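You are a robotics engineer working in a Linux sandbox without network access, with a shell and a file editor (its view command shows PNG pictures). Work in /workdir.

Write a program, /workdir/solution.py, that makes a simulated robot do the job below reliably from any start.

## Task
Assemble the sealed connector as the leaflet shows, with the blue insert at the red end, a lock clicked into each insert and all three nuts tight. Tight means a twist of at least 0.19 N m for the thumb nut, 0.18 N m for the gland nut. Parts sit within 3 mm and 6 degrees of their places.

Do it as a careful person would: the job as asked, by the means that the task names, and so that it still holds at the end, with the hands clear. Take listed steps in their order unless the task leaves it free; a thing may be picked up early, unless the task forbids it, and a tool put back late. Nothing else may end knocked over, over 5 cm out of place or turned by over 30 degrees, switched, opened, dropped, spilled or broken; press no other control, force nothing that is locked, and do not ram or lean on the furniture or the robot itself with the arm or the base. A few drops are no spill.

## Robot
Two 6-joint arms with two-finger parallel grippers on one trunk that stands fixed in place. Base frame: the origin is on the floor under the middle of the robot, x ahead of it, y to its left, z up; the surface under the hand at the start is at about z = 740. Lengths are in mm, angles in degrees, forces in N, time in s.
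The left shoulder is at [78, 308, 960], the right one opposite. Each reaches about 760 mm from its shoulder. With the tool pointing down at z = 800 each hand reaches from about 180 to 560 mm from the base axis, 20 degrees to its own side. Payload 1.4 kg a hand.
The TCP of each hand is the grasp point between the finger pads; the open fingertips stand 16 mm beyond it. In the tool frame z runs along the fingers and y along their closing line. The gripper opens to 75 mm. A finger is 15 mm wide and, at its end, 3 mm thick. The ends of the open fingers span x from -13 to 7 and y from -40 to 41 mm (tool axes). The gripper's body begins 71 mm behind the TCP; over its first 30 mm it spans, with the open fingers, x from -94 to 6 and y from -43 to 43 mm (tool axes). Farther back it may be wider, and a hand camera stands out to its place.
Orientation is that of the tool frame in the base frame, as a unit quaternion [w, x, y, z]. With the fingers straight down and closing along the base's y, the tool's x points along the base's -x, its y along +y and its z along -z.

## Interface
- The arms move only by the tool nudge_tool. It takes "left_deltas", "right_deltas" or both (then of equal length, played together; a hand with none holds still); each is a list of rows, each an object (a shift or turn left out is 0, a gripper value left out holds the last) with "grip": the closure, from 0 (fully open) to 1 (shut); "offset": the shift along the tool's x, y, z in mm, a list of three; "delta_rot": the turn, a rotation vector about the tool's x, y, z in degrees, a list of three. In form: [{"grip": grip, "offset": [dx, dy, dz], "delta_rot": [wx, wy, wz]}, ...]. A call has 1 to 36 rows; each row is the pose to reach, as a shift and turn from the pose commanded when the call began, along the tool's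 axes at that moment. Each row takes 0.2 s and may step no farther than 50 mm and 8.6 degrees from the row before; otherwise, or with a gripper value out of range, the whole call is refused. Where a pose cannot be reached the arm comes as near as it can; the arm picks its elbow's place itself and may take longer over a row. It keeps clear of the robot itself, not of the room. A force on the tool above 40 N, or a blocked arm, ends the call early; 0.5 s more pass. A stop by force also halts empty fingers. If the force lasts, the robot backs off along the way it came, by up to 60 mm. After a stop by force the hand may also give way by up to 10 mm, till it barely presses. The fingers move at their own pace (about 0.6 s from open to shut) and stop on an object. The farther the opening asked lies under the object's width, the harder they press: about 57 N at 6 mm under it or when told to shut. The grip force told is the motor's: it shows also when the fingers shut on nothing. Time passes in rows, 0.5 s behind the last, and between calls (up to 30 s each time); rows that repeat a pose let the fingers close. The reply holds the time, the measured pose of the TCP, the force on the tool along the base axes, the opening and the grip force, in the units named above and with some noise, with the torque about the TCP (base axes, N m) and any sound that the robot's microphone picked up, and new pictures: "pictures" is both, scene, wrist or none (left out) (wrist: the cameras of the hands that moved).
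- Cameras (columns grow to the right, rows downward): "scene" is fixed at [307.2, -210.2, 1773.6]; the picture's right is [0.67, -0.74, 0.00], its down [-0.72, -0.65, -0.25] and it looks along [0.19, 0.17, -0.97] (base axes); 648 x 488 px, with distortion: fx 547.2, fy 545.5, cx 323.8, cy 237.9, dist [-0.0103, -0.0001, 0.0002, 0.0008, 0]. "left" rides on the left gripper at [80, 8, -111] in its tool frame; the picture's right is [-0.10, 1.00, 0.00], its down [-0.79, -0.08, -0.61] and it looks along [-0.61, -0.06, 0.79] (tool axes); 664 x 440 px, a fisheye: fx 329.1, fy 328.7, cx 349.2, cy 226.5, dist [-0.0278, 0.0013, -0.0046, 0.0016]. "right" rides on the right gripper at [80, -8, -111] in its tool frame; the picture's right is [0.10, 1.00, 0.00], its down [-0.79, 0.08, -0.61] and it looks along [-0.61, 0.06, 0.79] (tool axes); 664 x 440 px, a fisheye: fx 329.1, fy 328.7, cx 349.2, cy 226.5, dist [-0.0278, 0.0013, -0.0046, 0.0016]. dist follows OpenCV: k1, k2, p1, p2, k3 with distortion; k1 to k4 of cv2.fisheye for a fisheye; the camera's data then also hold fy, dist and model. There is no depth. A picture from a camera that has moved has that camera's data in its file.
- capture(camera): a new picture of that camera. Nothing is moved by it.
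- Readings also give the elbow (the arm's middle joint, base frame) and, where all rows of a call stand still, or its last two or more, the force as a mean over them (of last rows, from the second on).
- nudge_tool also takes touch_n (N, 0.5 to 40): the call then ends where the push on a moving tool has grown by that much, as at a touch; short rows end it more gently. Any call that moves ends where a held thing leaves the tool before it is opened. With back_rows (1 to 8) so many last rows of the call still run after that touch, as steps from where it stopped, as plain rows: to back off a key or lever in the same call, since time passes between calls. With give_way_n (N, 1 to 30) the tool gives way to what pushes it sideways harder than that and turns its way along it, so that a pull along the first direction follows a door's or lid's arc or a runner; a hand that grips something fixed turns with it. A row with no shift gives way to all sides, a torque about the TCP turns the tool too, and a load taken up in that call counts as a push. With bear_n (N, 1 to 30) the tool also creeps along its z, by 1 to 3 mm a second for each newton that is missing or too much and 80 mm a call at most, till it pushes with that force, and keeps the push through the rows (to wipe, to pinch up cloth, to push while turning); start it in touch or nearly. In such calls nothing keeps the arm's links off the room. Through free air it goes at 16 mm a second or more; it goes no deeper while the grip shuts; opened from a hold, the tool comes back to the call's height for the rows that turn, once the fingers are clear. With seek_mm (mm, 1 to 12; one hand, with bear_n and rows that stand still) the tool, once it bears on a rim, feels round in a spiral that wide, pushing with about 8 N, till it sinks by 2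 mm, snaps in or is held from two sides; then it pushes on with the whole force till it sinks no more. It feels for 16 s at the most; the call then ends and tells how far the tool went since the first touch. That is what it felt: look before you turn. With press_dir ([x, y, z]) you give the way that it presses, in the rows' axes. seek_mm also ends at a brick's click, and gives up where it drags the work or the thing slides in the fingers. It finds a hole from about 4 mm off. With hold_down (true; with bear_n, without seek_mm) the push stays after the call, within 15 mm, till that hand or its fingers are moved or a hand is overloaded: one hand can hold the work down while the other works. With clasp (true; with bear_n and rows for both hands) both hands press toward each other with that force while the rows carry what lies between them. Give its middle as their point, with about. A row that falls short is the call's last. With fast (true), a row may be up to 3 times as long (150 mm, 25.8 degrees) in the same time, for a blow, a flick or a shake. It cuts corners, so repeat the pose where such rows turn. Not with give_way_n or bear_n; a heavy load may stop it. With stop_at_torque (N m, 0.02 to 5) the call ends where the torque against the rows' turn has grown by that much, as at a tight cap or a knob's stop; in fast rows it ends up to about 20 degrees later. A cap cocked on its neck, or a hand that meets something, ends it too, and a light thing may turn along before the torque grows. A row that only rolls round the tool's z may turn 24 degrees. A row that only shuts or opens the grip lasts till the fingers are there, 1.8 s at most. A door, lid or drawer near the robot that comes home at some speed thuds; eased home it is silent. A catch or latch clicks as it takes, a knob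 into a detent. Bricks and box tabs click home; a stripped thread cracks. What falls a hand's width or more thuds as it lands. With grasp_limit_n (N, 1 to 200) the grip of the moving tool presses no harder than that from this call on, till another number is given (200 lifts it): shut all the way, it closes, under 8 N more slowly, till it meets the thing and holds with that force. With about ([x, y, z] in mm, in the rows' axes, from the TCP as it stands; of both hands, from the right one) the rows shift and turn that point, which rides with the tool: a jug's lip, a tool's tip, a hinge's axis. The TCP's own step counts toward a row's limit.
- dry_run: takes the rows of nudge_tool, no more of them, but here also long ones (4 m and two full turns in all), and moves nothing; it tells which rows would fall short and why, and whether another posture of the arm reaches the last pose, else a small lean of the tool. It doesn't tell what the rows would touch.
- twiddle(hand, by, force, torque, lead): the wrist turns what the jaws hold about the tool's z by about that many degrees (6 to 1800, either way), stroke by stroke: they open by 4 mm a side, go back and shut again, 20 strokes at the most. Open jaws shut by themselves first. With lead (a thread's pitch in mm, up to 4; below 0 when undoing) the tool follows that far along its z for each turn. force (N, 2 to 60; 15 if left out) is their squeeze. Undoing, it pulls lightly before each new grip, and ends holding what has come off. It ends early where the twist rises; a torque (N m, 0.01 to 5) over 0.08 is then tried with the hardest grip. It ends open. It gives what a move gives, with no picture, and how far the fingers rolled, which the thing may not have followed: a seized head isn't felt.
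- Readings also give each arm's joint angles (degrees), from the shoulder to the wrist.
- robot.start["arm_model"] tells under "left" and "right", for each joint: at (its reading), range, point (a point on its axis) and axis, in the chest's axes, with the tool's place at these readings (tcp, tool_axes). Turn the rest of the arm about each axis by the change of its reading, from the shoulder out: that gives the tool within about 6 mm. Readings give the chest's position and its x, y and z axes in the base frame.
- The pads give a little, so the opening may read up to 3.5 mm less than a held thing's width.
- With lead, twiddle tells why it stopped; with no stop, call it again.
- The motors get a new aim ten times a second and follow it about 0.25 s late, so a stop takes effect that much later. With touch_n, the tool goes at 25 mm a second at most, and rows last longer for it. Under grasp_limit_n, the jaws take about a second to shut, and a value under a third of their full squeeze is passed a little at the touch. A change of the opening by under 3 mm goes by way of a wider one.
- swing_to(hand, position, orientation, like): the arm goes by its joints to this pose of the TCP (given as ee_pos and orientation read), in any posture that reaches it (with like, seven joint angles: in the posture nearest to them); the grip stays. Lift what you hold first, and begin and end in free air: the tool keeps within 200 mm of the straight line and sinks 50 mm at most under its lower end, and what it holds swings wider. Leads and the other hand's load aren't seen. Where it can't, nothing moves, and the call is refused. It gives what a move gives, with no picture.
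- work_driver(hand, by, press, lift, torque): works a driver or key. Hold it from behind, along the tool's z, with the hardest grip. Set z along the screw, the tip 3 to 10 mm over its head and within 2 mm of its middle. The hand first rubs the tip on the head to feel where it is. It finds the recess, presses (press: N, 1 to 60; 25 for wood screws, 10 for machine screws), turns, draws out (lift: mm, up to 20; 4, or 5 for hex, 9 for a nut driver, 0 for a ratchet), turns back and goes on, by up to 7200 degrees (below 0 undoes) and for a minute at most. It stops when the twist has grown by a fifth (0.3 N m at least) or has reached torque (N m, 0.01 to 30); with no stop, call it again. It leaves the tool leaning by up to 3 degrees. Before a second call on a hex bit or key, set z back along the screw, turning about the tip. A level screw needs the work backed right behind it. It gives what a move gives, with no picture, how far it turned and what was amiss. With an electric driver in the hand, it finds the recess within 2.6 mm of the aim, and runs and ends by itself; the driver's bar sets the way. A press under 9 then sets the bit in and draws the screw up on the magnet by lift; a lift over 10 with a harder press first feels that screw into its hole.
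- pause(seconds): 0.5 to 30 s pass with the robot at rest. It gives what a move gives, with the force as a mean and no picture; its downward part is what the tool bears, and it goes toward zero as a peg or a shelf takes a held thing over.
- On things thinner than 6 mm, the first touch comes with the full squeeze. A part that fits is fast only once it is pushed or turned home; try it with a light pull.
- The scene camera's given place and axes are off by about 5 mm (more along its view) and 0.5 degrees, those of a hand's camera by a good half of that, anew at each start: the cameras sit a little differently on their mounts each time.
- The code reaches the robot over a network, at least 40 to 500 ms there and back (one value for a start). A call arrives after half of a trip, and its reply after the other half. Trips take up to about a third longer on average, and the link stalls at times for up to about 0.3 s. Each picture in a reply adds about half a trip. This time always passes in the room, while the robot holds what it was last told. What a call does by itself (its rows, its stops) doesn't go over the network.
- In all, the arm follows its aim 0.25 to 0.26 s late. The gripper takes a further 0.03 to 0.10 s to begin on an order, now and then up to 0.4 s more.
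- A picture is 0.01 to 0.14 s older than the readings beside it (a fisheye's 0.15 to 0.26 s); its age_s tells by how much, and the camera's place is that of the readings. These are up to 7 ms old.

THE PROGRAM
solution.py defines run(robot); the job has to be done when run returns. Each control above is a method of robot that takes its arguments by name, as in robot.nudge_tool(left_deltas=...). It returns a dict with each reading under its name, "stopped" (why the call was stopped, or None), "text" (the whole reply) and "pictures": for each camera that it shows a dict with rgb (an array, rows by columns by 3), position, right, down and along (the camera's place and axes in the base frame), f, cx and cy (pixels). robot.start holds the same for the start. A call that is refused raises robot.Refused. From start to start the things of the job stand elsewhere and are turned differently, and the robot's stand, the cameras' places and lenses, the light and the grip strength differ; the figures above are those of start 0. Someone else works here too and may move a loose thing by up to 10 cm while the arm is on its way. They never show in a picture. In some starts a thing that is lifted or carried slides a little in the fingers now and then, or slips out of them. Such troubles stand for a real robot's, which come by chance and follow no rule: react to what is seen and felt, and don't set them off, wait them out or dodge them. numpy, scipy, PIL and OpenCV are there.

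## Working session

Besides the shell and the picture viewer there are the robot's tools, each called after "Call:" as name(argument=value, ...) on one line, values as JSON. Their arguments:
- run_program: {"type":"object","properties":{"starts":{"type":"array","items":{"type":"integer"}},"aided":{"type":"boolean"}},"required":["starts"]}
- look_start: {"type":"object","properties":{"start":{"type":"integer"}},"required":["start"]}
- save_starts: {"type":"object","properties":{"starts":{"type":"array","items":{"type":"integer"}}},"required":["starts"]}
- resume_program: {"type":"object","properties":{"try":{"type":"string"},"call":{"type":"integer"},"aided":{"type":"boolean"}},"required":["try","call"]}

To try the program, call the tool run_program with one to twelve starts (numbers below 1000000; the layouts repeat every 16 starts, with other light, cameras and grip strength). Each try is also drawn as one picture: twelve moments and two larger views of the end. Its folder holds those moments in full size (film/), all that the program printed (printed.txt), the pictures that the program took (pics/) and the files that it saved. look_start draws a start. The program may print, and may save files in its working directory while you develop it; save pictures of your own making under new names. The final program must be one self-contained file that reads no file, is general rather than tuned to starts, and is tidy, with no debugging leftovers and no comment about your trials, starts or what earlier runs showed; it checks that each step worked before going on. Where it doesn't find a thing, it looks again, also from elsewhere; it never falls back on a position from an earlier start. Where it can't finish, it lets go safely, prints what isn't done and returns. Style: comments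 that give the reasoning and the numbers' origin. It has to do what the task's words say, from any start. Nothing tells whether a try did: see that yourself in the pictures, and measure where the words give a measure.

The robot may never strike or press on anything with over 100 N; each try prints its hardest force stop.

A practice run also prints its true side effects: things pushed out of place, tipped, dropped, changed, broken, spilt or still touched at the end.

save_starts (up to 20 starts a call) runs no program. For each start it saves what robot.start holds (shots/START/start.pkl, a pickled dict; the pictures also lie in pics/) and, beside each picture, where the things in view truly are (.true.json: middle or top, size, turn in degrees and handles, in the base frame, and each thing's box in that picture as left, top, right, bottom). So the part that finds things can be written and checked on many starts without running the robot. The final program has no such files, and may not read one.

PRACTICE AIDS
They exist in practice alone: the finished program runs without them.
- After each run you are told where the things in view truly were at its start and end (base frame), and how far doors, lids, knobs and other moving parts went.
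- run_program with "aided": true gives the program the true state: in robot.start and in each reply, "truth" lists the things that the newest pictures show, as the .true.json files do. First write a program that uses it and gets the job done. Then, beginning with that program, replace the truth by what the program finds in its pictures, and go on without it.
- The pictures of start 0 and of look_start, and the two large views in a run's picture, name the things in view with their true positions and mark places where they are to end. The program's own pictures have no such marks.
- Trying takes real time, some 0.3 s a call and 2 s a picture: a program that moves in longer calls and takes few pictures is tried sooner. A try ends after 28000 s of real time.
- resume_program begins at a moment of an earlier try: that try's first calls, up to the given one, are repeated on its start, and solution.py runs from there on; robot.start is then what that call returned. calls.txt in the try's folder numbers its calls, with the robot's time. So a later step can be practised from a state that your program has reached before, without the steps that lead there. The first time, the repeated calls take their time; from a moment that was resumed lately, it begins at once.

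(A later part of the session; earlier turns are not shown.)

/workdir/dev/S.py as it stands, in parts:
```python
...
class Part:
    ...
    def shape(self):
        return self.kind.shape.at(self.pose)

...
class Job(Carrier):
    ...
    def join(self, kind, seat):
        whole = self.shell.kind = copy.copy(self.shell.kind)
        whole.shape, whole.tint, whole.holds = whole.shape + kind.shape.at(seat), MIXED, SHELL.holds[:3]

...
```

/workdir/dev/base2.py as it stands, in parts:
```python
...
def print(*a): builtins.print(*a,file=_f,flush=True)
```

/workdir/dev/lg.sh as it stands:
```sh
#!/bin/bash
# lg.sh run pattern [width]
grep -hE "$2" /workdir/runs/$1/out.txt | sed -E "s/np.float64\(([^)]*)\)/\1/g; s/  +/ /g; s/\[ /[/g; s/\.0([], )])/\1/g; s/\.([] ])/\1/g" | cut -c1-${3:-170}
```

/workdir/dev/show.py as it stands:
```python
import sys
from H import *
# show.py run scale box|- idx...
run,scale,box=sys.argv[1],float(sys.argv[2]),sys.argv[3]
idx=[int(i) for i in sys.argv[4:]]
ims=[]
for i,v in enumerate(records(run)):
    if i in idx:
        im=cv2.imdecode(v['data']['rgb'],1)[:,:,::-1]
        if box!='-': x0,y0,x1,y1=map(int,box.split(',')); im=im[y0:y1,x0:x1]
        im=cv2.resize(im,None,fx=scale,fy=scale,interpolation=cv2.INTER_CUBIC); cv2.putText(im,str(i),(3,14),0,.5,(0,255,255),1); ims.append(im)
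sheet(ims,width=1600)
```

View /tmp/a.png

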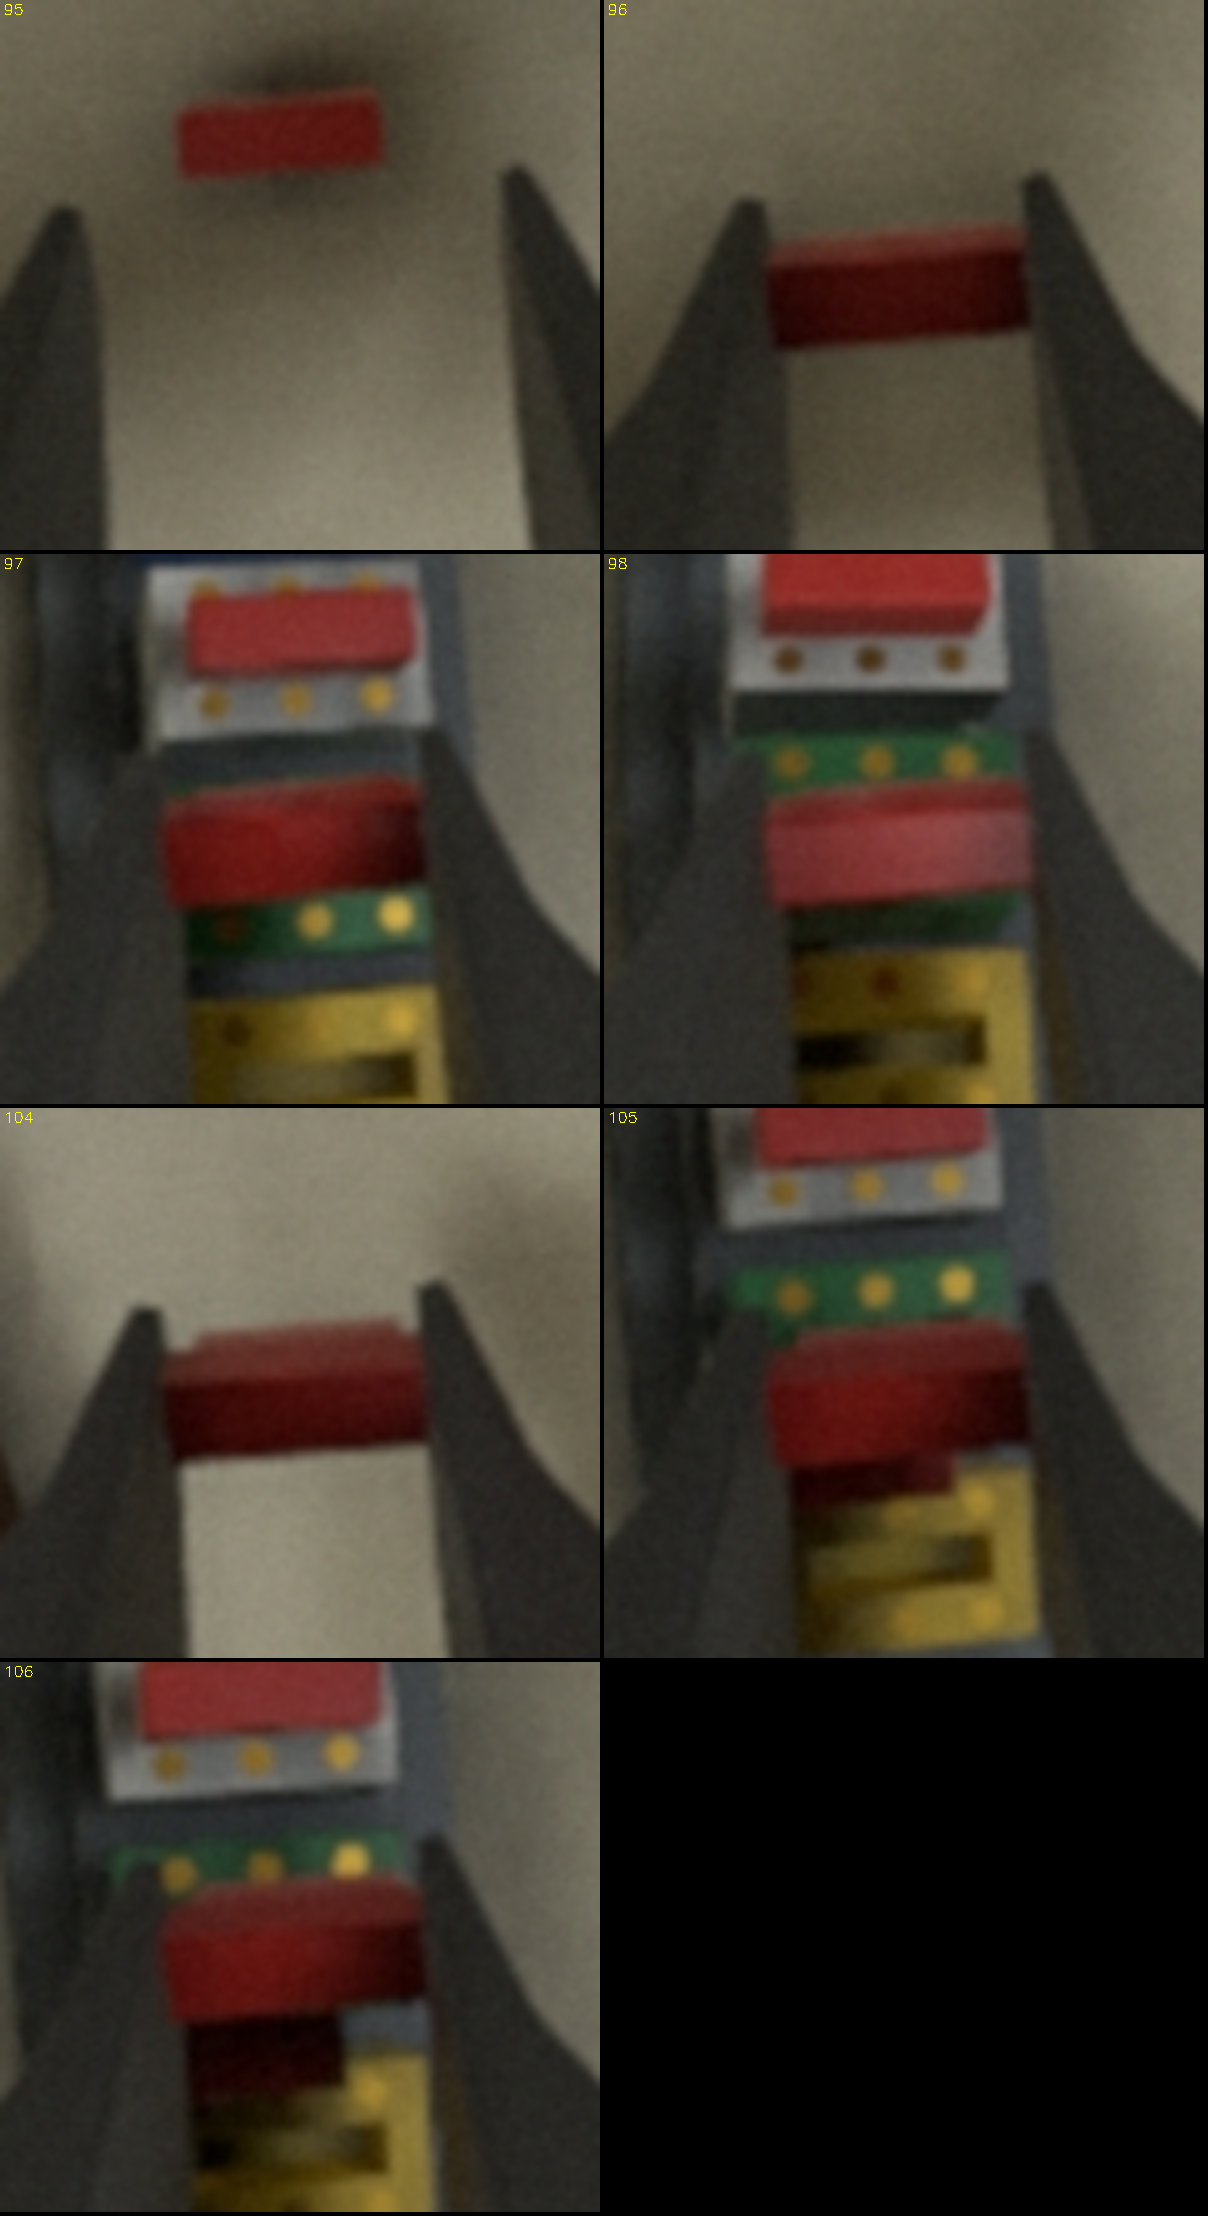

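```bash
cd /workdir/dev; cat > /tmp/t4.py <<'EOF'
import re,glob
n=0
for f in sorted(glob.glob('/workdir/runs/0[23]*/out.txt')):
    if int(f.split('/')[3][:3])<25: continue
    k=0
    for l in open(f):
        l=re.sub(r' +',' ',l).replace('[ ','[').replace(' ]',']').strip()
        m=re.match(r'\[\d+\] PICK (.*) cost .* pitch (\d+)',l)
        if m: cur=m.group(1)+' p'+m.group(2); k=0
        m=re.match(r'\[\d+\] view (\d+)',l)
        if m: view=m.group(1)
        m=re.match(r'\[\d+\] HAND (\S+) (\S+) (\d+) \[(.*?)\] \[(.*?)\] (\S+)',l)
        if m:
            n+=1; k+=1; a,b=float(m.group(1)),float(m.group(2)); d=[float(x) for x in m.group(4).split()]; r=[float(x) for x in m.group(5).split()]
            if b>a+.1 or (k>1 and (max(map(abs,d))>1.2 or max(map(abs,r))>2)): print(f.split('/')[3],cur,'k',k,'v',view,a,b,m.group(3),d,r,m.group(6))
print(n)
EOF
python /tmp/t4.py
```

```text
025_start7 blue insert right p35 k 2 v 26 0.88 0.9 124 [1.3, -0.0, 0.2] [0.2, 2.2, -0.4] 18.4
031_start0 lock left p15 k 1 v 78 0.81 0.92 63 [-0.2, -0.1, 2.4] [0.1, 3.4, -0.2] 22.8
031_start0 lock left p125 k 1 v 108 0.6 0.75 73 [2.2, 0.6, -2.2] [-0.3, -1.2, 1.3] 23.0
031_start1 lock left p5 k 1 v 76 0.59 0.77 60 [-2.4, -0.1, 2.1] [-0.1, 3.3, 0.1] 23.1
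031_start1 lock right p10 k 1 v 80 0.63 0.8 60 [-1.4, 0.0, 3.2] [0.1, 2.9, -0.1] 22.8
031_start1 lock left p20 k 2 v 97 0.6 0.79 42 [3.3, 0.0, 3.6] [-0.2, -9.7, 0.4] 22.8
031_start1 lock left p20 k 3 v 98 0.62 0.79 76 [3.8, -2.3, 2.0] [-1.7, 1.2, 2.4] 22.8
031_start1 lock right p5 k 1 v 127 0.37 0.77 13 [-6.1, -0.0, -3.8] [0.0, 8.0, -0.0] 6.9
031_start1 lock right p5 k 10 v 137 0.59 0.93 14 [1.2, 0.3, 1.0] [-0.1, 6.1, 0.0] 6.9
031_start3 green insert right p0 k 2 v 64 0.95 0.96 118 [0.3, -0.2, 1.3] [0.4, -0.6, 0.1] 29.2
031_start3 yellow insert left p10 k 2 v 69 0.85 0.87 120 [1.3, -0.2, 1.6] [0.2, 1.3, -0.2] 29.2
031_start4 white insert right p50 k 1 v 51 0.36 0.9 64 [2.5, 1.6, -0.5] [0.6, 18.4, 0.3] 0.0
031_start4 lock left p5 k 1 v 108 0.65 0.78 59 [-1.1, 0.1, 2.6] [-0.2, 1.8, 0.3] 23.0
031_start4 lock left p25 k 1 v 119 0.83 0.93 48 [-0.0, 0.2, -0.0] [-0.1, 0.3, 0.1] 6.7
031_start4 lock left p10 k 1 v 141 0.43 0.79 53 [-1.1, 0.4, -1.3] [0.4, -10.1, -0.8] 23.0
031_start6 lock right p5 k 1 v 21 0.66 0.84 60 [-1.4, 0.2, 1.5] [-0.1, 3.5, 0.2] 22.9
031_start6 green insert right p95 k 1 v 52 0.67 0.83 95 [1.5, -0.1, -3.9] [-0.3, -2.5, 0.4] 29.5
031_start6 green insert right p95 k 1 v 64 0.69 0.85 106 [2.3, -0.1, -4.2] [-0.2, -1.7, 0.0] 29.6
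031_start6 green insert right p95 k 1 v 76 0.65 0.87 94 [1.0, -0.1, -3.7] [-0.3, -2.0, 0.2] 29.5
031_start6 green insert right p95 k 1 v 93 0.66 0.78 91 [1.5, -0.1, -3.8] [-0.4, -2.3, 0.3] 29.5
031_start6 green insert right p95 k 1 v 97 0.72 0.85 87 [1.0, -0.0, -4.2] [0.1, 0.4, -0.0] 29.5
031_start6 green insert right p95 k 1 v 122 0.69 0.85 102 [2.0, -0.1, -4.3] [-0.2, 0.5, 0.1] 29.5
031_start6 lock right p5 k 2 v 159 0.63 0.82 60 [-0.5, 0.1, 1.2] [0.1, 4.3, -0.2] 22.9
031_start6 lock left p10 k 2 v 164 0.8 0.91 59 [-1.3, -0.0, 2.4] [-0.1, 2.2, 0.0] 22.8
647
```

```bash
cd /workdir/dev; cat > /tmp/t5.py <<'EOF'
import re,glob
for f in sorted(glob.glob('/workdir/runs/0[23]*/out.txt')):
    if int(f.split('/')[3][:3])<23: continue
    put=None; out=[]
    for l in open(f):
        l=re.sub(r' +',' ',l).replace('[ ','[').replace(' ]',']').strip()
        m=re.match(r'\[\d+\] PICK (.*) (left|right) cost (\S+) pitch (\d+) w (\S+) at \[(.*?)\] (\d+) to \[(.*?)\]',l)
        if m: cur=m
        m=re.match(r'\[\d+\] PUT \[(.*?)\] \[(.*?)\]',l)
        if m: put=m
        m=re.match(r'\[\d+\] CONFIRM (.*?) ([\d.-]+) \[(.*?)\] TRUE.* tilt (\d+)',l)
        if m and put:
            if int(cur.group(4))<60 and (cur.group(1)=='lock' or int(m.group(4))>5): out.append(f"{cur.group(1)} {cur.group(2)[0]}{cur.group(4)} w{cur.group(5)} dz{put.group(1).split()[2]} f{put.group(2).split()[2]} m{m.group(2)} tilt{m.group(4)}")
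            put=None
    if out: print(f.split('/')[3],' | '.join(out))
EOF
python /tmp/t5.py; ./lg.sh 031_start6 "PICK green|SETBACK.*green|HUNT green|PUT" 130 | head -40;  ./lg.sh 031_start6 "CONFIRM green" 130 | head -6
```

```text
023_start4 lock l25 w8 dz0.2 f11.8 m0.85 tilt0 | lock r10 w24 dz-2.3 f4. m0.64 tilt90
023_start5 lock l25 w24 dz-0.4 f14.9 m0.96 tilt0
025_start2 lock l10 w24 dz-1.6 f9.8 m0.91 tilt0 | lock l30 w24 dz-1.9 f5.4 m0.92 tilt0
025_start7 lock l30 w24 dz1. f7.7 m0.91 tilt0 | lock l30 w8 dz1.3 f11.3 m0.88 tilt0
031_start0 lock l15 w24 dz0.2 f10.8 m0.93 tilt0 | lock l35 w24 dz0.3 f6.3 m0.95 tilt0 | lock l0 w24 dz0.9 f9.4 m0.86 tilt0
031_start1 lock l5 w24 dz-2.9 f6.4 m0.75 tilt0 | lock l5 w24 dz-1.1 f10.5 m0.82 tilt0 | lock l15 w24 dz-0.5 f6.8 m0.83 tilt0 | lock r5 w8 dz2.5 f17.8 m0.76 tilt77
031_start4 lock l5 w24 dz-1.4 f8.9 m0.82 tilt0 | lock l25 w8 dz0.6 f16.9 m0.93 tilt0 | lock l10 w24 dz-2.5 f0.4 m0.69 tilt90
031_start6 lock r5 w24 dz-4.3 f-0.9 m0.92 tilt0 | green insert l25 w19 dz5.1 f18.1 m0.38 tilt83
[41] PUT [-0.3 1 -4.3 -0.1 -0.2 0.3] [0.2 0.2 -0.9]
[56] PUT [-2.5 -0.3 -0.9 -0.5 0.5 0.2] [-1.9 -3.2 11 ]
[113] PICK green insert left cost 4.7 pitch 25 w 19 at [573 66 740] 0 to [340 -70 740] 0
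[128] PUT [-0 -0.5 5.1 -0.2 0.3 0.4] [-2.9 3.6 18.1]
[133] HUNT green insert [(0.73, 312, -68, 754, 90), (0.37, 292, -64, 756, 90)]
[133] PICK green insert right cost 22 pitch 95 w 30 at [312 -68 754] 90 to [465 -177 749] 105
[148] PUT [0.7 0.1 0.8 0.1 -0.1 -0 ] [-2.1 0.1 4.7]
[151] PICK green insert right cost 8.2 pitch 60 w 30 at [464 -176 749] 89 to [430 -180 740] 90
[155] HUNT green insert [(0.71, 454, -141, 747, 90), (0.25, 454, -166, 746, 1), (0.17, 457, -166, 762, 89)]
[155] PICK green insert right cost 22 pitch 95 w 30 at [454 -141 747] 90 to [435 -163 749] -75
[167] PUT [-0.3 -0.5 0.2 -0.2 -0.4 -0.2] [-1.2 0.5 9.3]
[170] PICK green insert right cost 22 pitch 95 w 30 at [434 -161 749] 90 to [435 -163 749] -75
[182] PUT [-0.4 -0.6 0.8 -0.1 -0.3 -0.4] [-2.4 0.8 10.3]
[185] PICK green insert right cost 22 pitch 95 w 30 at [434 -162 749] 90 to [435 -163 749] -75
[197] PUT [-0 -0.3 0.9 -0.2 -0.3 -0.1] [-0.2 1 8.8]
[200] PICK green insert right cost 22 pitch 95 w 30 at [435 -162 749] 90 to [435 -163 749] -75
[212] PUT [-0.3 0.4 -0.4 -0 -0 -0.4] [-0.8 -0.5 7.3]
[215] PICK green insert right cost 22 pitch 95 w 30 at [435 -161 749] 90 to [435 -163 749] -75
[227] PUT [-0.3 -0.3 0.3 0 -0.2 -0 ] [-0.5 2 10.8]
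[230] PICK green insert right cost 22 pitch 95 w 30 at [435 -162 749] 90 to [435 -163 749] -75
[242] PUT [0.4 -0.8 0.4 -0.3 -0.5 0.2] [-0.5 0.9 8.7]
[245] PICK green insert right cost 22 pitch 95 w 30 at [434 -162 749] 90 to [435 -163 749] -75
[257] PUT [-0.3 -0.1 0.5 -0.3 -0.6 -0.3] [0.3 1 9.4]
[260] SETBACK fit the green insert no good grip on the green insert was found
[261] PICK green insert right cost 22 pitch 95 w 30 at [435 -161 749] 90 to [435 -163 749] -75
[273] PUT [-0.2 0.2 -0.2 0.1 0.2 -0.4] [-0.7 0.1 6.9]
[276] PICK green insert right cost 22 pitch 95 w 30 at [435 -161 749] 90 to [435 -163 749] -75
[288] PUT [0.1 -0.4 0.3 -0.1 -0.3 -0.1] [0 1.3 12.7]
[291] PICK green insert right cost 22 pitch 95 w 30 at [435 -161 749] 90 to [435 -163 749] -75
[303] PUT [0.1 -1 1.4 0 -0.2 0.1] [-1.5 0.6 10.6]
[306] PICK green insert right cost 22 pitch 95 w 30 at [435 -164 749] 90 to [435 -163 749] -75
[318] PUT [-0.3 -0.3 0.9 0.2 -0.2 -0.4] [0.5 1.1 9.3]
[321] PICK green insert right cost 22 pitch 95 w 30 at [435 -162 749] 90 to [435 -163 749] -75
[333] PUT [-0.5 0.8 1 0.2 0 0.3] [-1 1.5 8.2]
[336] PICK green insert right cost 22 pitch 95 w 30 at [436 -162 750] 91 to [435 -163 749] -75
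[348] PUT [0.4 -0.3 0.1 0.1 -0.3 -0.1] [-0.5 1 9.6]
[351] PICK green insert right cost 22 pitch 95 w 30 at [434 -160 749] 90 to [435 -163 749] -75
[363] PUT [-0.2 -0.2 0.7 0.1 -0.1 -0.2] [0.9 1.5 11.4]
[366] PICK green insert right cost 22 pitch 95 w 30 at [435 -163 749] 91 to [435 -163 749] -75
[378] PUT [0.3 -0.7 1.6 0.2 -0 -0.3] [-1.8 -0.6 9.7]
[117] CONFIRM green insert 0.94 [1.1 0.3 0.3 -0 -0.2 -0 ] TRUE [570, 70, 758] yaw -101 tilt 0 foot 740.0
[131] CONFIRM green insert 0.38 [-1.8 9.8 4.1 0 -0.2 -4 ] TRUE [328, -65, 751] yaw 177 tilt 83 foot 740.0
[136] CONFIRM green insert 0.94 [2.4 2.9 -0.4 0.2 1.1 -0.1] TRUE [328, -65, 751] yaw 177 tilt 83 foot 740.0
[151] CONFIRM green insert 0.82 [0.4 0.2 1 0.1 -0.8 -0 ] TRUE [456, -154, 749] yaw -75 tilt 90 foot 740.0
[153] CONFIRM green insert 0.63 [-0.3 1.1 0.7 -0.1 0.5 0.3] TRUE [456, -154, 749] yaw -75 tilt 90 foot 740.0
[156] CONFIRM green insert 0.85 [-1.5 0.6 -2.9 -0.2 0.3 -0.1] TRUE [456, -154, 749] yaw -75 tilt 90 foot 740.0
```

```bash
cd /workdir/dev; export OMP_NUM_THREADS=1; ./lg.sh 031_start6 "^\[(12[3-9]|13[01])\] " 200 | grep -v HAND; cat e10.py; python e10.py 031_start6 && cp /tmp/a.png /tmp/b.png; python show.py 031_start6 1.1 - 46 47
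```

```text
[123] l 4 at [569.9 68.8 809.7] err [-0.6 1.1 -2.6 -0 0.1 0.1] F [0.9 -1.2 -1.5] w 18 
[123] view 39
[124] l 16 at [341.4 -67.9 824.1] err [1.5 -0.3 1.7 0.1 -0.4 -0.2] F [-0.5 0.4 -0.3] w 18 
[124] view 40
[125] l 3 at [340.2 -67.5 804 ] err [0.3 0.8 0.1 -0.3 -0.2 -0.2] F [0.4 0.8 1.3] w 18 
[126] l 3 at [338.9 -69.4 791 ] err [-0.9 -1.1 -0.9 -0 0.2 0.3] F [0.6 -0.2 0.3] w 18 
[127] l 2 at [339.6 -68.8 788.9] err [-0.2 -0.5 2 -0.1 0.2 0.3] F [-0.5 -0.3 7.8] w 18 
[128] l 7 at [340 -68.7 787 ] err [0.2 -0.4 9.1 -0.2 0.3 0.4] F [-2.9 3.6 18.1] w 18 
[128] PUT [-0 -0.5 5.1 -0.2 0.3 0.4] [-2.9 3.6 18.1]
[129] l 2 at [341.2 -69.1 788.9] err [1.2 -0.4 1.9 -0.1 -0.1 0.1] F [-1.1 1.6 4.4] w 18 
[130] l 1 at [341.4 -68.8 787.7] err [0.2 0.3 -1.2 0.2 0.2 0 ] F [-1.1 1.1 2 ] w 33 
[131] l 5 at [340.1 -68 829.9] err [-1.4 0.8 -2.8 0.1 0.2 -0.2] F [-0.1 -1 -0.5] w 33 
[131] view 41
[131] CONFIRM green insert 0.38 [-1.8 9.8 4.1 0 -0.2 -4 ] TRUE [328, -65, 751] yaw 177 tilt 83 foot 740.0
from d4 import *
import copy
def stock(run):
    f=f'/tmp/stock_{run}.pkl'
    robot,arms,views,T=prep(run)
    if os.path.exists(f) and not os.environ.get('NEW'):
        err,plays,poses,top=pickle.load(open(f,'rb'))
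        for a,e in zip(arms.values(),err): a.correct(e)
        for v,p in zip(views,plays): v.play=p; v.place()
        K={k.name:k for k in NAMES.values()}; P=[Part(K[n],p) for n,p in poses]
        return arms,views,T,P[0],P[1:],top
    shell,parts,top=take_stock(list(arms.values()),views)
    pickle.dump(([a.errors for a in arms.values()],[v.play for v in views],[(p.kind.name,p.pose) for p in [shell]+parts],top),open(f,'wb'))
    return arms,views,T,shell,parts,top
def picture(run,fn=None):
    arms,views,T,shell,parts,top=stock(run)
    c=(fn or carve)(views,together([shell]+parts)); h=heights(together([shell]+parts))
    off=shell.pose[:2,3]-[t for t in T if t['name']=='connector shell'][0]['centre'][:2]
    im=np.dstack([np.clip(h*3+60*(h>0),0,255),top*40,np.clip(c*4+80*(c>0),0,255)]).astype(np.uint8)
    im=cv2.resize(im,None,fx=2,fy=2,interpolation=0)
    for t in T:
        if t['name'] in NAMES or 'size' not in t or 'yaw' not in t: continue
        P=apply(on_table(*(np.array(t['centre'][:2])+off),t['yaw']),oblong(t['size'][0]/2,t['size'][1]/2,0))
        cv2.polylines(im,[cv2.convexHull(((P[:,:2]-CORNER)[:,::-1]).astype(np.int32))],True,(255,255,255),1)
    im=im[60:600,160:1040][::-1,::-1].copy(); cv2.putText(im,run,(5,15),0,.5,(0,255,255))
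    return im
if __name__=='__main__':
    S.log=lambda *a:0
    sheet([picture(r) for r in sys.argv[1:]],width=1800)
```

```bash
cd /workdir/dev; export OMP_NUM_THREADS=1; python show.py 031_start6 1.2 - 40 41; python -c "
import cv2,numpy as np
a=cv2.imread('/tmp/a.png');b=cv2.imread('/tmp/b.png');w=max(a.shape[1],b.shape[1])
cv2.imwrite('/tmp/a.png',np.vstack([np.pad(i,((0,0),(0,w-i.shape[1]),(0,0))) for i in (a,b)]))"
```

```text
(no output)
```

View /tmp/a.png

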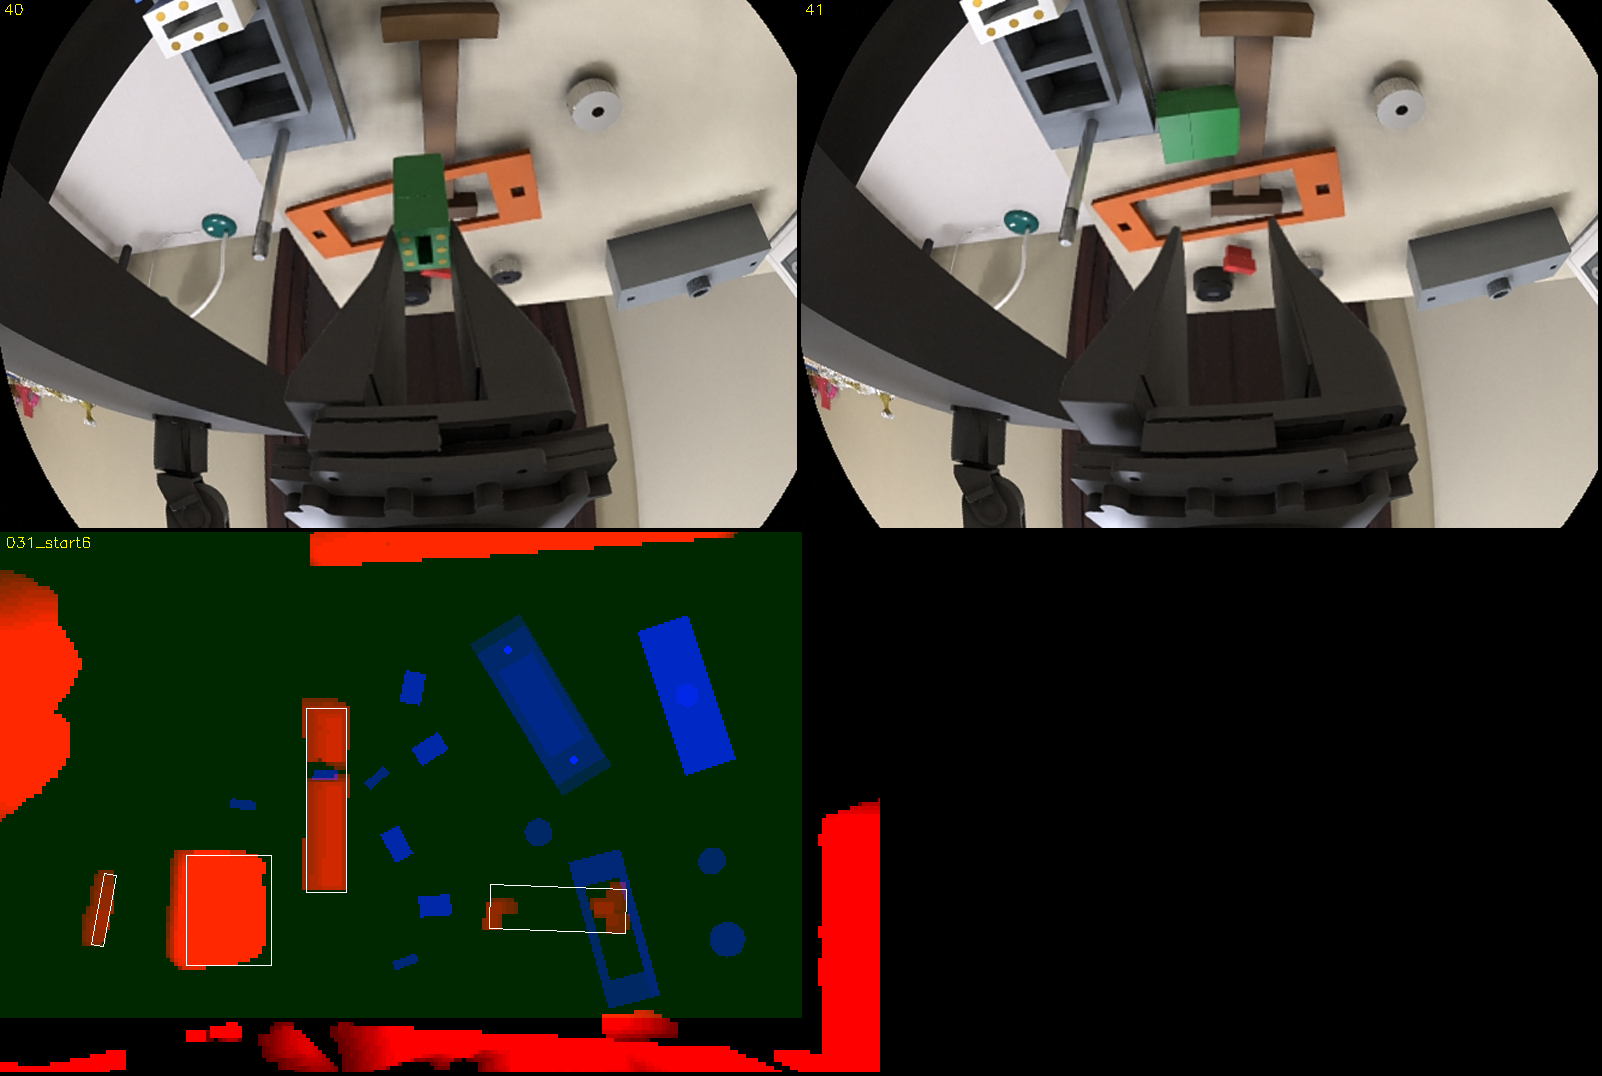

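```bash
cd /workdir/dev; for r in 031_start3 031_start8 031_start6; do echo == $r; ./lg.sh $r "TIGHTEN|INSPECT (thumb|gland)" 250; done; ./lg.sh 031_start3 "STROKE" 100 | awk '{printf "%s/%s/%s ", $3,$5,$9}'; tail -c 1500 ../runs/031_start3/printed.txt
```

```text
== 031_start3
[476] INSPECT thumb nut 0.79 92 [-0 -0 5.5 -0.2 -0.3 -0 ] TRUE [295, 46, 820] yaw 120 tilt 0 foot 813.0
[604] TIGHTEN 0.77 26 [2.4 1.1 27.5] [0.09, 0.15, 0.2, 0.22, 0.19, 0.32, 0.26, 0.28, 0.28, 0.37, 0.36, 0.41, 0.39]
[607] INSPECT thumb nut 0.76 79 [-0.2 0.1 -0.7 0.4 -0.3 -0 ] TRUE [300, 50, 814] yaw 84 tilt 0 foot 807.0
[626] INSPECT thumb nut 0.87 92 [-0.2 -0.2 5.6 -0.2 -0.4 -0 ] TRUE [291, -79, 820] yaw 153 tilt 0 foot 813.0
[754] TIGHTEN 0.79 28 [1.2 -0.2 27.6] [0.06, 0.14, 0.18, 0.18, 0.23, 0.22, 0.26, 0.35, 0.27, 0.39, 0.34, 0.35, 0.4, 0.59]
[757] INSPECT thumb nut 0.73 80 [-0.2 0.1 -0.1 -0 -0 0 ] TRUE [293, -80, 814] yaw 118 tilt 0 foot 807.0
[774] INSPECT gland nut 0.72 192 [-0.1 0 4.5 -0.2 -0.3 0 ] TRUE [298, -17, 821] yaw -91 tilt 0 foot 812.0
[848] TIGHTEN 0.8 26 [2.7 1.4 28.9] [0.14, 0.16, 0.16, 0.22, 0.23, 0.27, 0.24, 0.28, 0.31, 0.28, 0.34, 0.53, 0.84]
[851] INSPECT gland nut 0.65 190 [0.2 0.1 0.4 0.9 -0.2 -0 ] TRUE [299, -16, 817] yaw -91 tilt 0 foot 807.0
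== 031_start8
[360] INSPECT thumb nut 0.79 92 [0.2 -0 6.2 0 0.2 0 ] TRUE [310, -65, 820] yaw -24 tilt 0 foot 813.0
[488] TIGHTEN 0.77 28 [2 0.5 23.7] [0.11, 0.15, 0.16, 0.21, 0.22, 0.23, 0.23, 0.34, 0.28, 0.31, 0.33, 0.33, 0.37, 0.39]
[491] INSPECT thumb nut 0.75 92 [0.3 0.1 0.2 -0.1 0.3 0 ] TRUE [313, -62, 814] yaw -59 tilt 0 foot 807.0
[510] INSPECT thumb nut 0.91 92 [0.2 0.1 5.5 -0.4 0.1 -0 ] TRUE [396, -159, 820] yaw -63 tilt 0 foot 813.0
[637] TIGHTEN 0.88 26 [2 -0.8 22.8] [0.14, 0.18, 0.16, 0.18, 0.25, 0.19, 0.22, 0.29, 0.26, 0.33, 0.35, 0.37, 0.36]
[640] INSPECT thumb nut 0.78 80 [0 0.1 -0.4 0.1 -0.5 0 ] TRUE [403, -161, 814] yaw -95 tilt 0 foot 807.0
== 031_start6
[783] INSPECT thumb nut 0.76 92 [-0.1 -0.2 5.8 -0.2 -0.2 -0 ] TRUE [287, 73, 820] yaw -73 tilt 0 foot 813.0
[913] TIGHTEN 0.84 26 [2.6 0 27.9] [0.12, 0.13, 0.19, 0.17, 0.2, 0.3, 0.21, 0.25, 0.29, 0.34, 0.34, 0.41, 0.39]
[916] INSPECT thumb nut 0.77 79 [0.1 -0.1 0.2 0.2 -0.1 -0 ] TRUE [301, 81, 814] yaw -109 tilt 0 foot 807.0
6/1/0.03 5.6/1/0.06 5.1/1/0.05 4.7/1/0.01 4.3/1/-0.03 3.8/1/0.06 3.4/1/0.05 3/1/0.06 2.5/1/0.05 2.1/1/0.04 1.7/1/0 1.2/1/0.02 0.8/1/0.08 0.4/0.77/-0.08 6/1/0.02 5.6/1/0.06 5.1/1/0.06 4.7/1/0 4.3/1/0.06 3.8/1/0.03 3.4/1/0 3/1/0.04 2.5/1/0.02 2.1/1/0 1.7/1/0.03 1.2/1/0.05 0.8/1/0.02 0.4/0.79/-0.04 5/1/0.06 4.4/1/0.04 3.7/1/0.06 3.1/1/0.05 2.4/1/0.09 1.8/1/0.02 1.1/0.8/-0.08 fit the gasket: the right arm was stopped on its way
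The connector is assembled and its nuts are tight.
```

```bash
cd /workdir/dev; ./lg.sh 031_start4 "^\[(37[1-9]|4[2-8][0-9])\] (CONFIRM lock|HUNT|PUT)" 150; for r in 031_start0 031_start1 031_start3 031_start4 031_start6 031_start8; do ./lg.sh $r PUSHED | awk '{printf "%s ", $3}'; echo; done; cat ed.py build.py; cat ../src/c_model.py | sed -n 1,60p
```

```text
[373] CONFIRM lock 0.81 [-7.8 1.3 -0.1 1.2 0.1 -0.2] TRUE [325, 255, 744] yaw 95 tilt 90 foot 740.0
[430] CONFIRM lock 0.91 [-0.9 -0.8 -0.2 0 -0.1 0 ] TRUE [325, 255, 744] yaw 95 tilt 90 foot 740.0
[441] CONFIRM lock 0.86 [0.4 0.3 0.7 -0.8 0 -0.1] TRUE [325, 255, 744] yaw 95 tilt 90 foot 740.0
[453] CONFIRM lock 0.17 [-0.6 -0.5 7.1 0.2 0 0 ] TRUE [325, 255, 744] yaw 95 tilt 90 foot 740.0
[455] HUNT lock [(0.66, 321, 251, 732, 1), (0.3, 786, -57, 744, 0)]
[457] CONFIRM lock 0.39 [-2.4 -0.7 -2 -0.1 0.5 -0.1] TRUE [325, 255, 744] yaw 95 tilt 90 foot 740.0
[459] HUNT lock [(0.79, 321, 252, 734, 0), (0.32, 748, -48, 758, 0), (0.31, 786, -57, 746, 0)]
[461] CONFIRM lock 0.17 [2.5 -1.1 -2.7 0 -0 -0.6] TRUE [325, 255, 744] yaw 95 tilt 90 foot 740.0
[463] HUNT lock [(0.79, 321, 252, 733, 0), (0.4, 771, -60, 746, 0), (0.28, 791, -60, 741, 0)]
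[465] CONFIRM lock 0.78 [-0.9 -0.6 -0.9 0 0.4 -1.1] TRUE [325, 255, 744] yaw 95 tilt 90 foot 740.0
[477] PUT [0.6 0.4 -2.5 -0.1 0.2 0.1] [0.4 0.3 0.4]
[480] CONFIRM lock 0.69 [1.7 0.4 -4.5 0 -0.1 1 ] TRUE [307, 0, 744] yaw -178 tilt 90 foot 740.0
[482] HUNT lock [(0.91, 295, -0, 748, 90)]
[483] CONFIRM lock 0.81 [3.9 0.3 3.2 0.3 0.2 0.1] TRUE [523, 243, 744] yaw -17 tilt 90 foot 740.0
-1.2 -1 -2.2 -1.8 -2.1 -2.2 -0.8 
-1.2 -1 -2 -1.9 -5.1 -2.4 -5.1 -0.9 
-1.2 -1.8 -0.2 -1.6 -2.3 -2 -1.8 -2.3 
-0.6 -2.2 -1.6 -2.5 -2.9 -3.4 
-2.3 -2.3 -1.1 -1.1 -4.2 -1.9 -0.2 -3.6 
-1.3 -1.3 -2.4 -1.6 -0.4 -1.7 -1.7 -2.1 
import sys
def sub(f,a,b,n=1):
    p=f'/workdir/src/{f}.py'; t=open(p).read()
    assert t.count(a)==n,(f,a[:60],t.count(a)); open(p,'w').write(t.replace(a,b))
def between(f,a,b,new):
    p=f'/workdir/src/{f}.py'; t=open(p).read()
    assert t.count(a)==1,(f,a,t.count(a)); i=t.index(a); j=t.index(b,i+1) if b else len(t); open(p,'w').write(t[:i]+new+t[j:])
import sys,glob,re
# build.py [final|dbg] [extra files...] : joins src/*.py into solution.py
mode=sys.argv[1]; extra=sys.argv[2:]
files=sorted(f for f in glob.glob('/workdir/src/*.py') if not f.endswith('z_dbg.py'))
txt=''.join(open(f).read() for f in files)
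if mode=='final':
    txt=''.join(l for l in txt.splitlines(True) if not l.rstrip().endswith('# DBG'))
else:
    txt+='\n'+open('/workdir/src/z_dbg.py').read()
for f in extra: txt+='\n'+open(f).read()
open('/workdir/dev/S.py' if mode=='lib' else '/workdir/solution.py','w').write(txt)

# ---------------------------------------------------------------- shapes

class Shape:
    """A rigid thing: convex solids that hide and collide, and the edges that a camera sees of it.

    solids: (planes, corners); points and tangents: samples along the edges;
    rounds: (pose, radius, height) of cylinders, whose outline depends on the view.
    """

    def __init__(self, solids=(), points=np.zeros((0, 3)), tangents=np.zeros((0, 3)), rounds=()):
        self.solids, self.points, self.tangents = list(solids), points, tangents
        self.rounds = list(rounds)

    def __add__(self, other):
        return Shape(self.solids + other.solids, np.vstack([self.points, other.points]),
                     np.vstack([self.tangents, other.tangents]), self.rounds + other.rounds)

    def at(self, T):
        solids = [(planes @ inv(T), apply(T, corners)) for planes, corners in self.solids]
        return Shape(solids, apply(T, self.points), self.tangents @ T[:3, :3].T,
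                     [(T @ C, radius, height) for C, radius, height in self.rounds])

    def body(self):
        return Shape(self.solids)

    @property
    def corners(self):
        return np.vstack([corners for _, corners in self.solids])

    def hides(self, points, eye, margin=-0.12):
        """Which points cannot be seen from eye. A negative margin keeps the shape's own edges."""
        hidden = np.zeros(len(points), bool)
        for planes, _ in self.solids:
            near = points @ planes[:, :3].T + (planes[:, 3] - margin)
            far = planes[:, :3] @ eye + (planes[:, 3] - margin)
            cross = near / (near - far + 1e-12)
            enter = np.where(near > 0, np.where(far > 0, 2.0, cross), 0.0).max(1)
            leave = np.where((near <= 0) & (far > 0), cross, 1.0).min(1)
            hidden |= enter < leave
        return hidden

    def edges(self, eye):
        """Points and tangents of the edges that show from eye."""
        points, tangents = [self.points], [self.tangents]
        for C, radius, height in self.rounds:
            x, y, _ = apply(inv(C), eye)
            if math.hypot(x, y) > radius:
                half = math.acos(radius / math.hypot(x, y))
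                for angle in math.atan2(y, x) + np.array([-half, half]):
                    foot = radius * np.array([math.cos(angle), math.sin(angle), 0.0])
                    side = path([foot, foot + [0, 0, height]]).at(C)
                    points.append(side.points)
                    tangents.append(side.tangents)
        points, tangents = np.vstack(points), np.vstack(tangents)
        seen = ~self.hides(points, eye)
        return points[seen], tangents[seen]

    def distance(self, points):
        """How far each point lies outside (a lower bound); negative inside."""
```

```bash
cd /workdir/dev; export OMP_NUM_THREADS=1; ./lg.sh 031_start4 "^\[(373|45[3-9])\] view" 150 | tr '\n' ' '; python show.py 031_start4 2.2 230,60,470,270 $(./lg.sh 031_start4 "^\[(373|45[3-9])\] view" | awk '{print $3}')
```

```text
[373] view 116 [453] view 131 [454] view 132 [455] view 133 [457] view 134 [458] view 135 [459] view 136 
```

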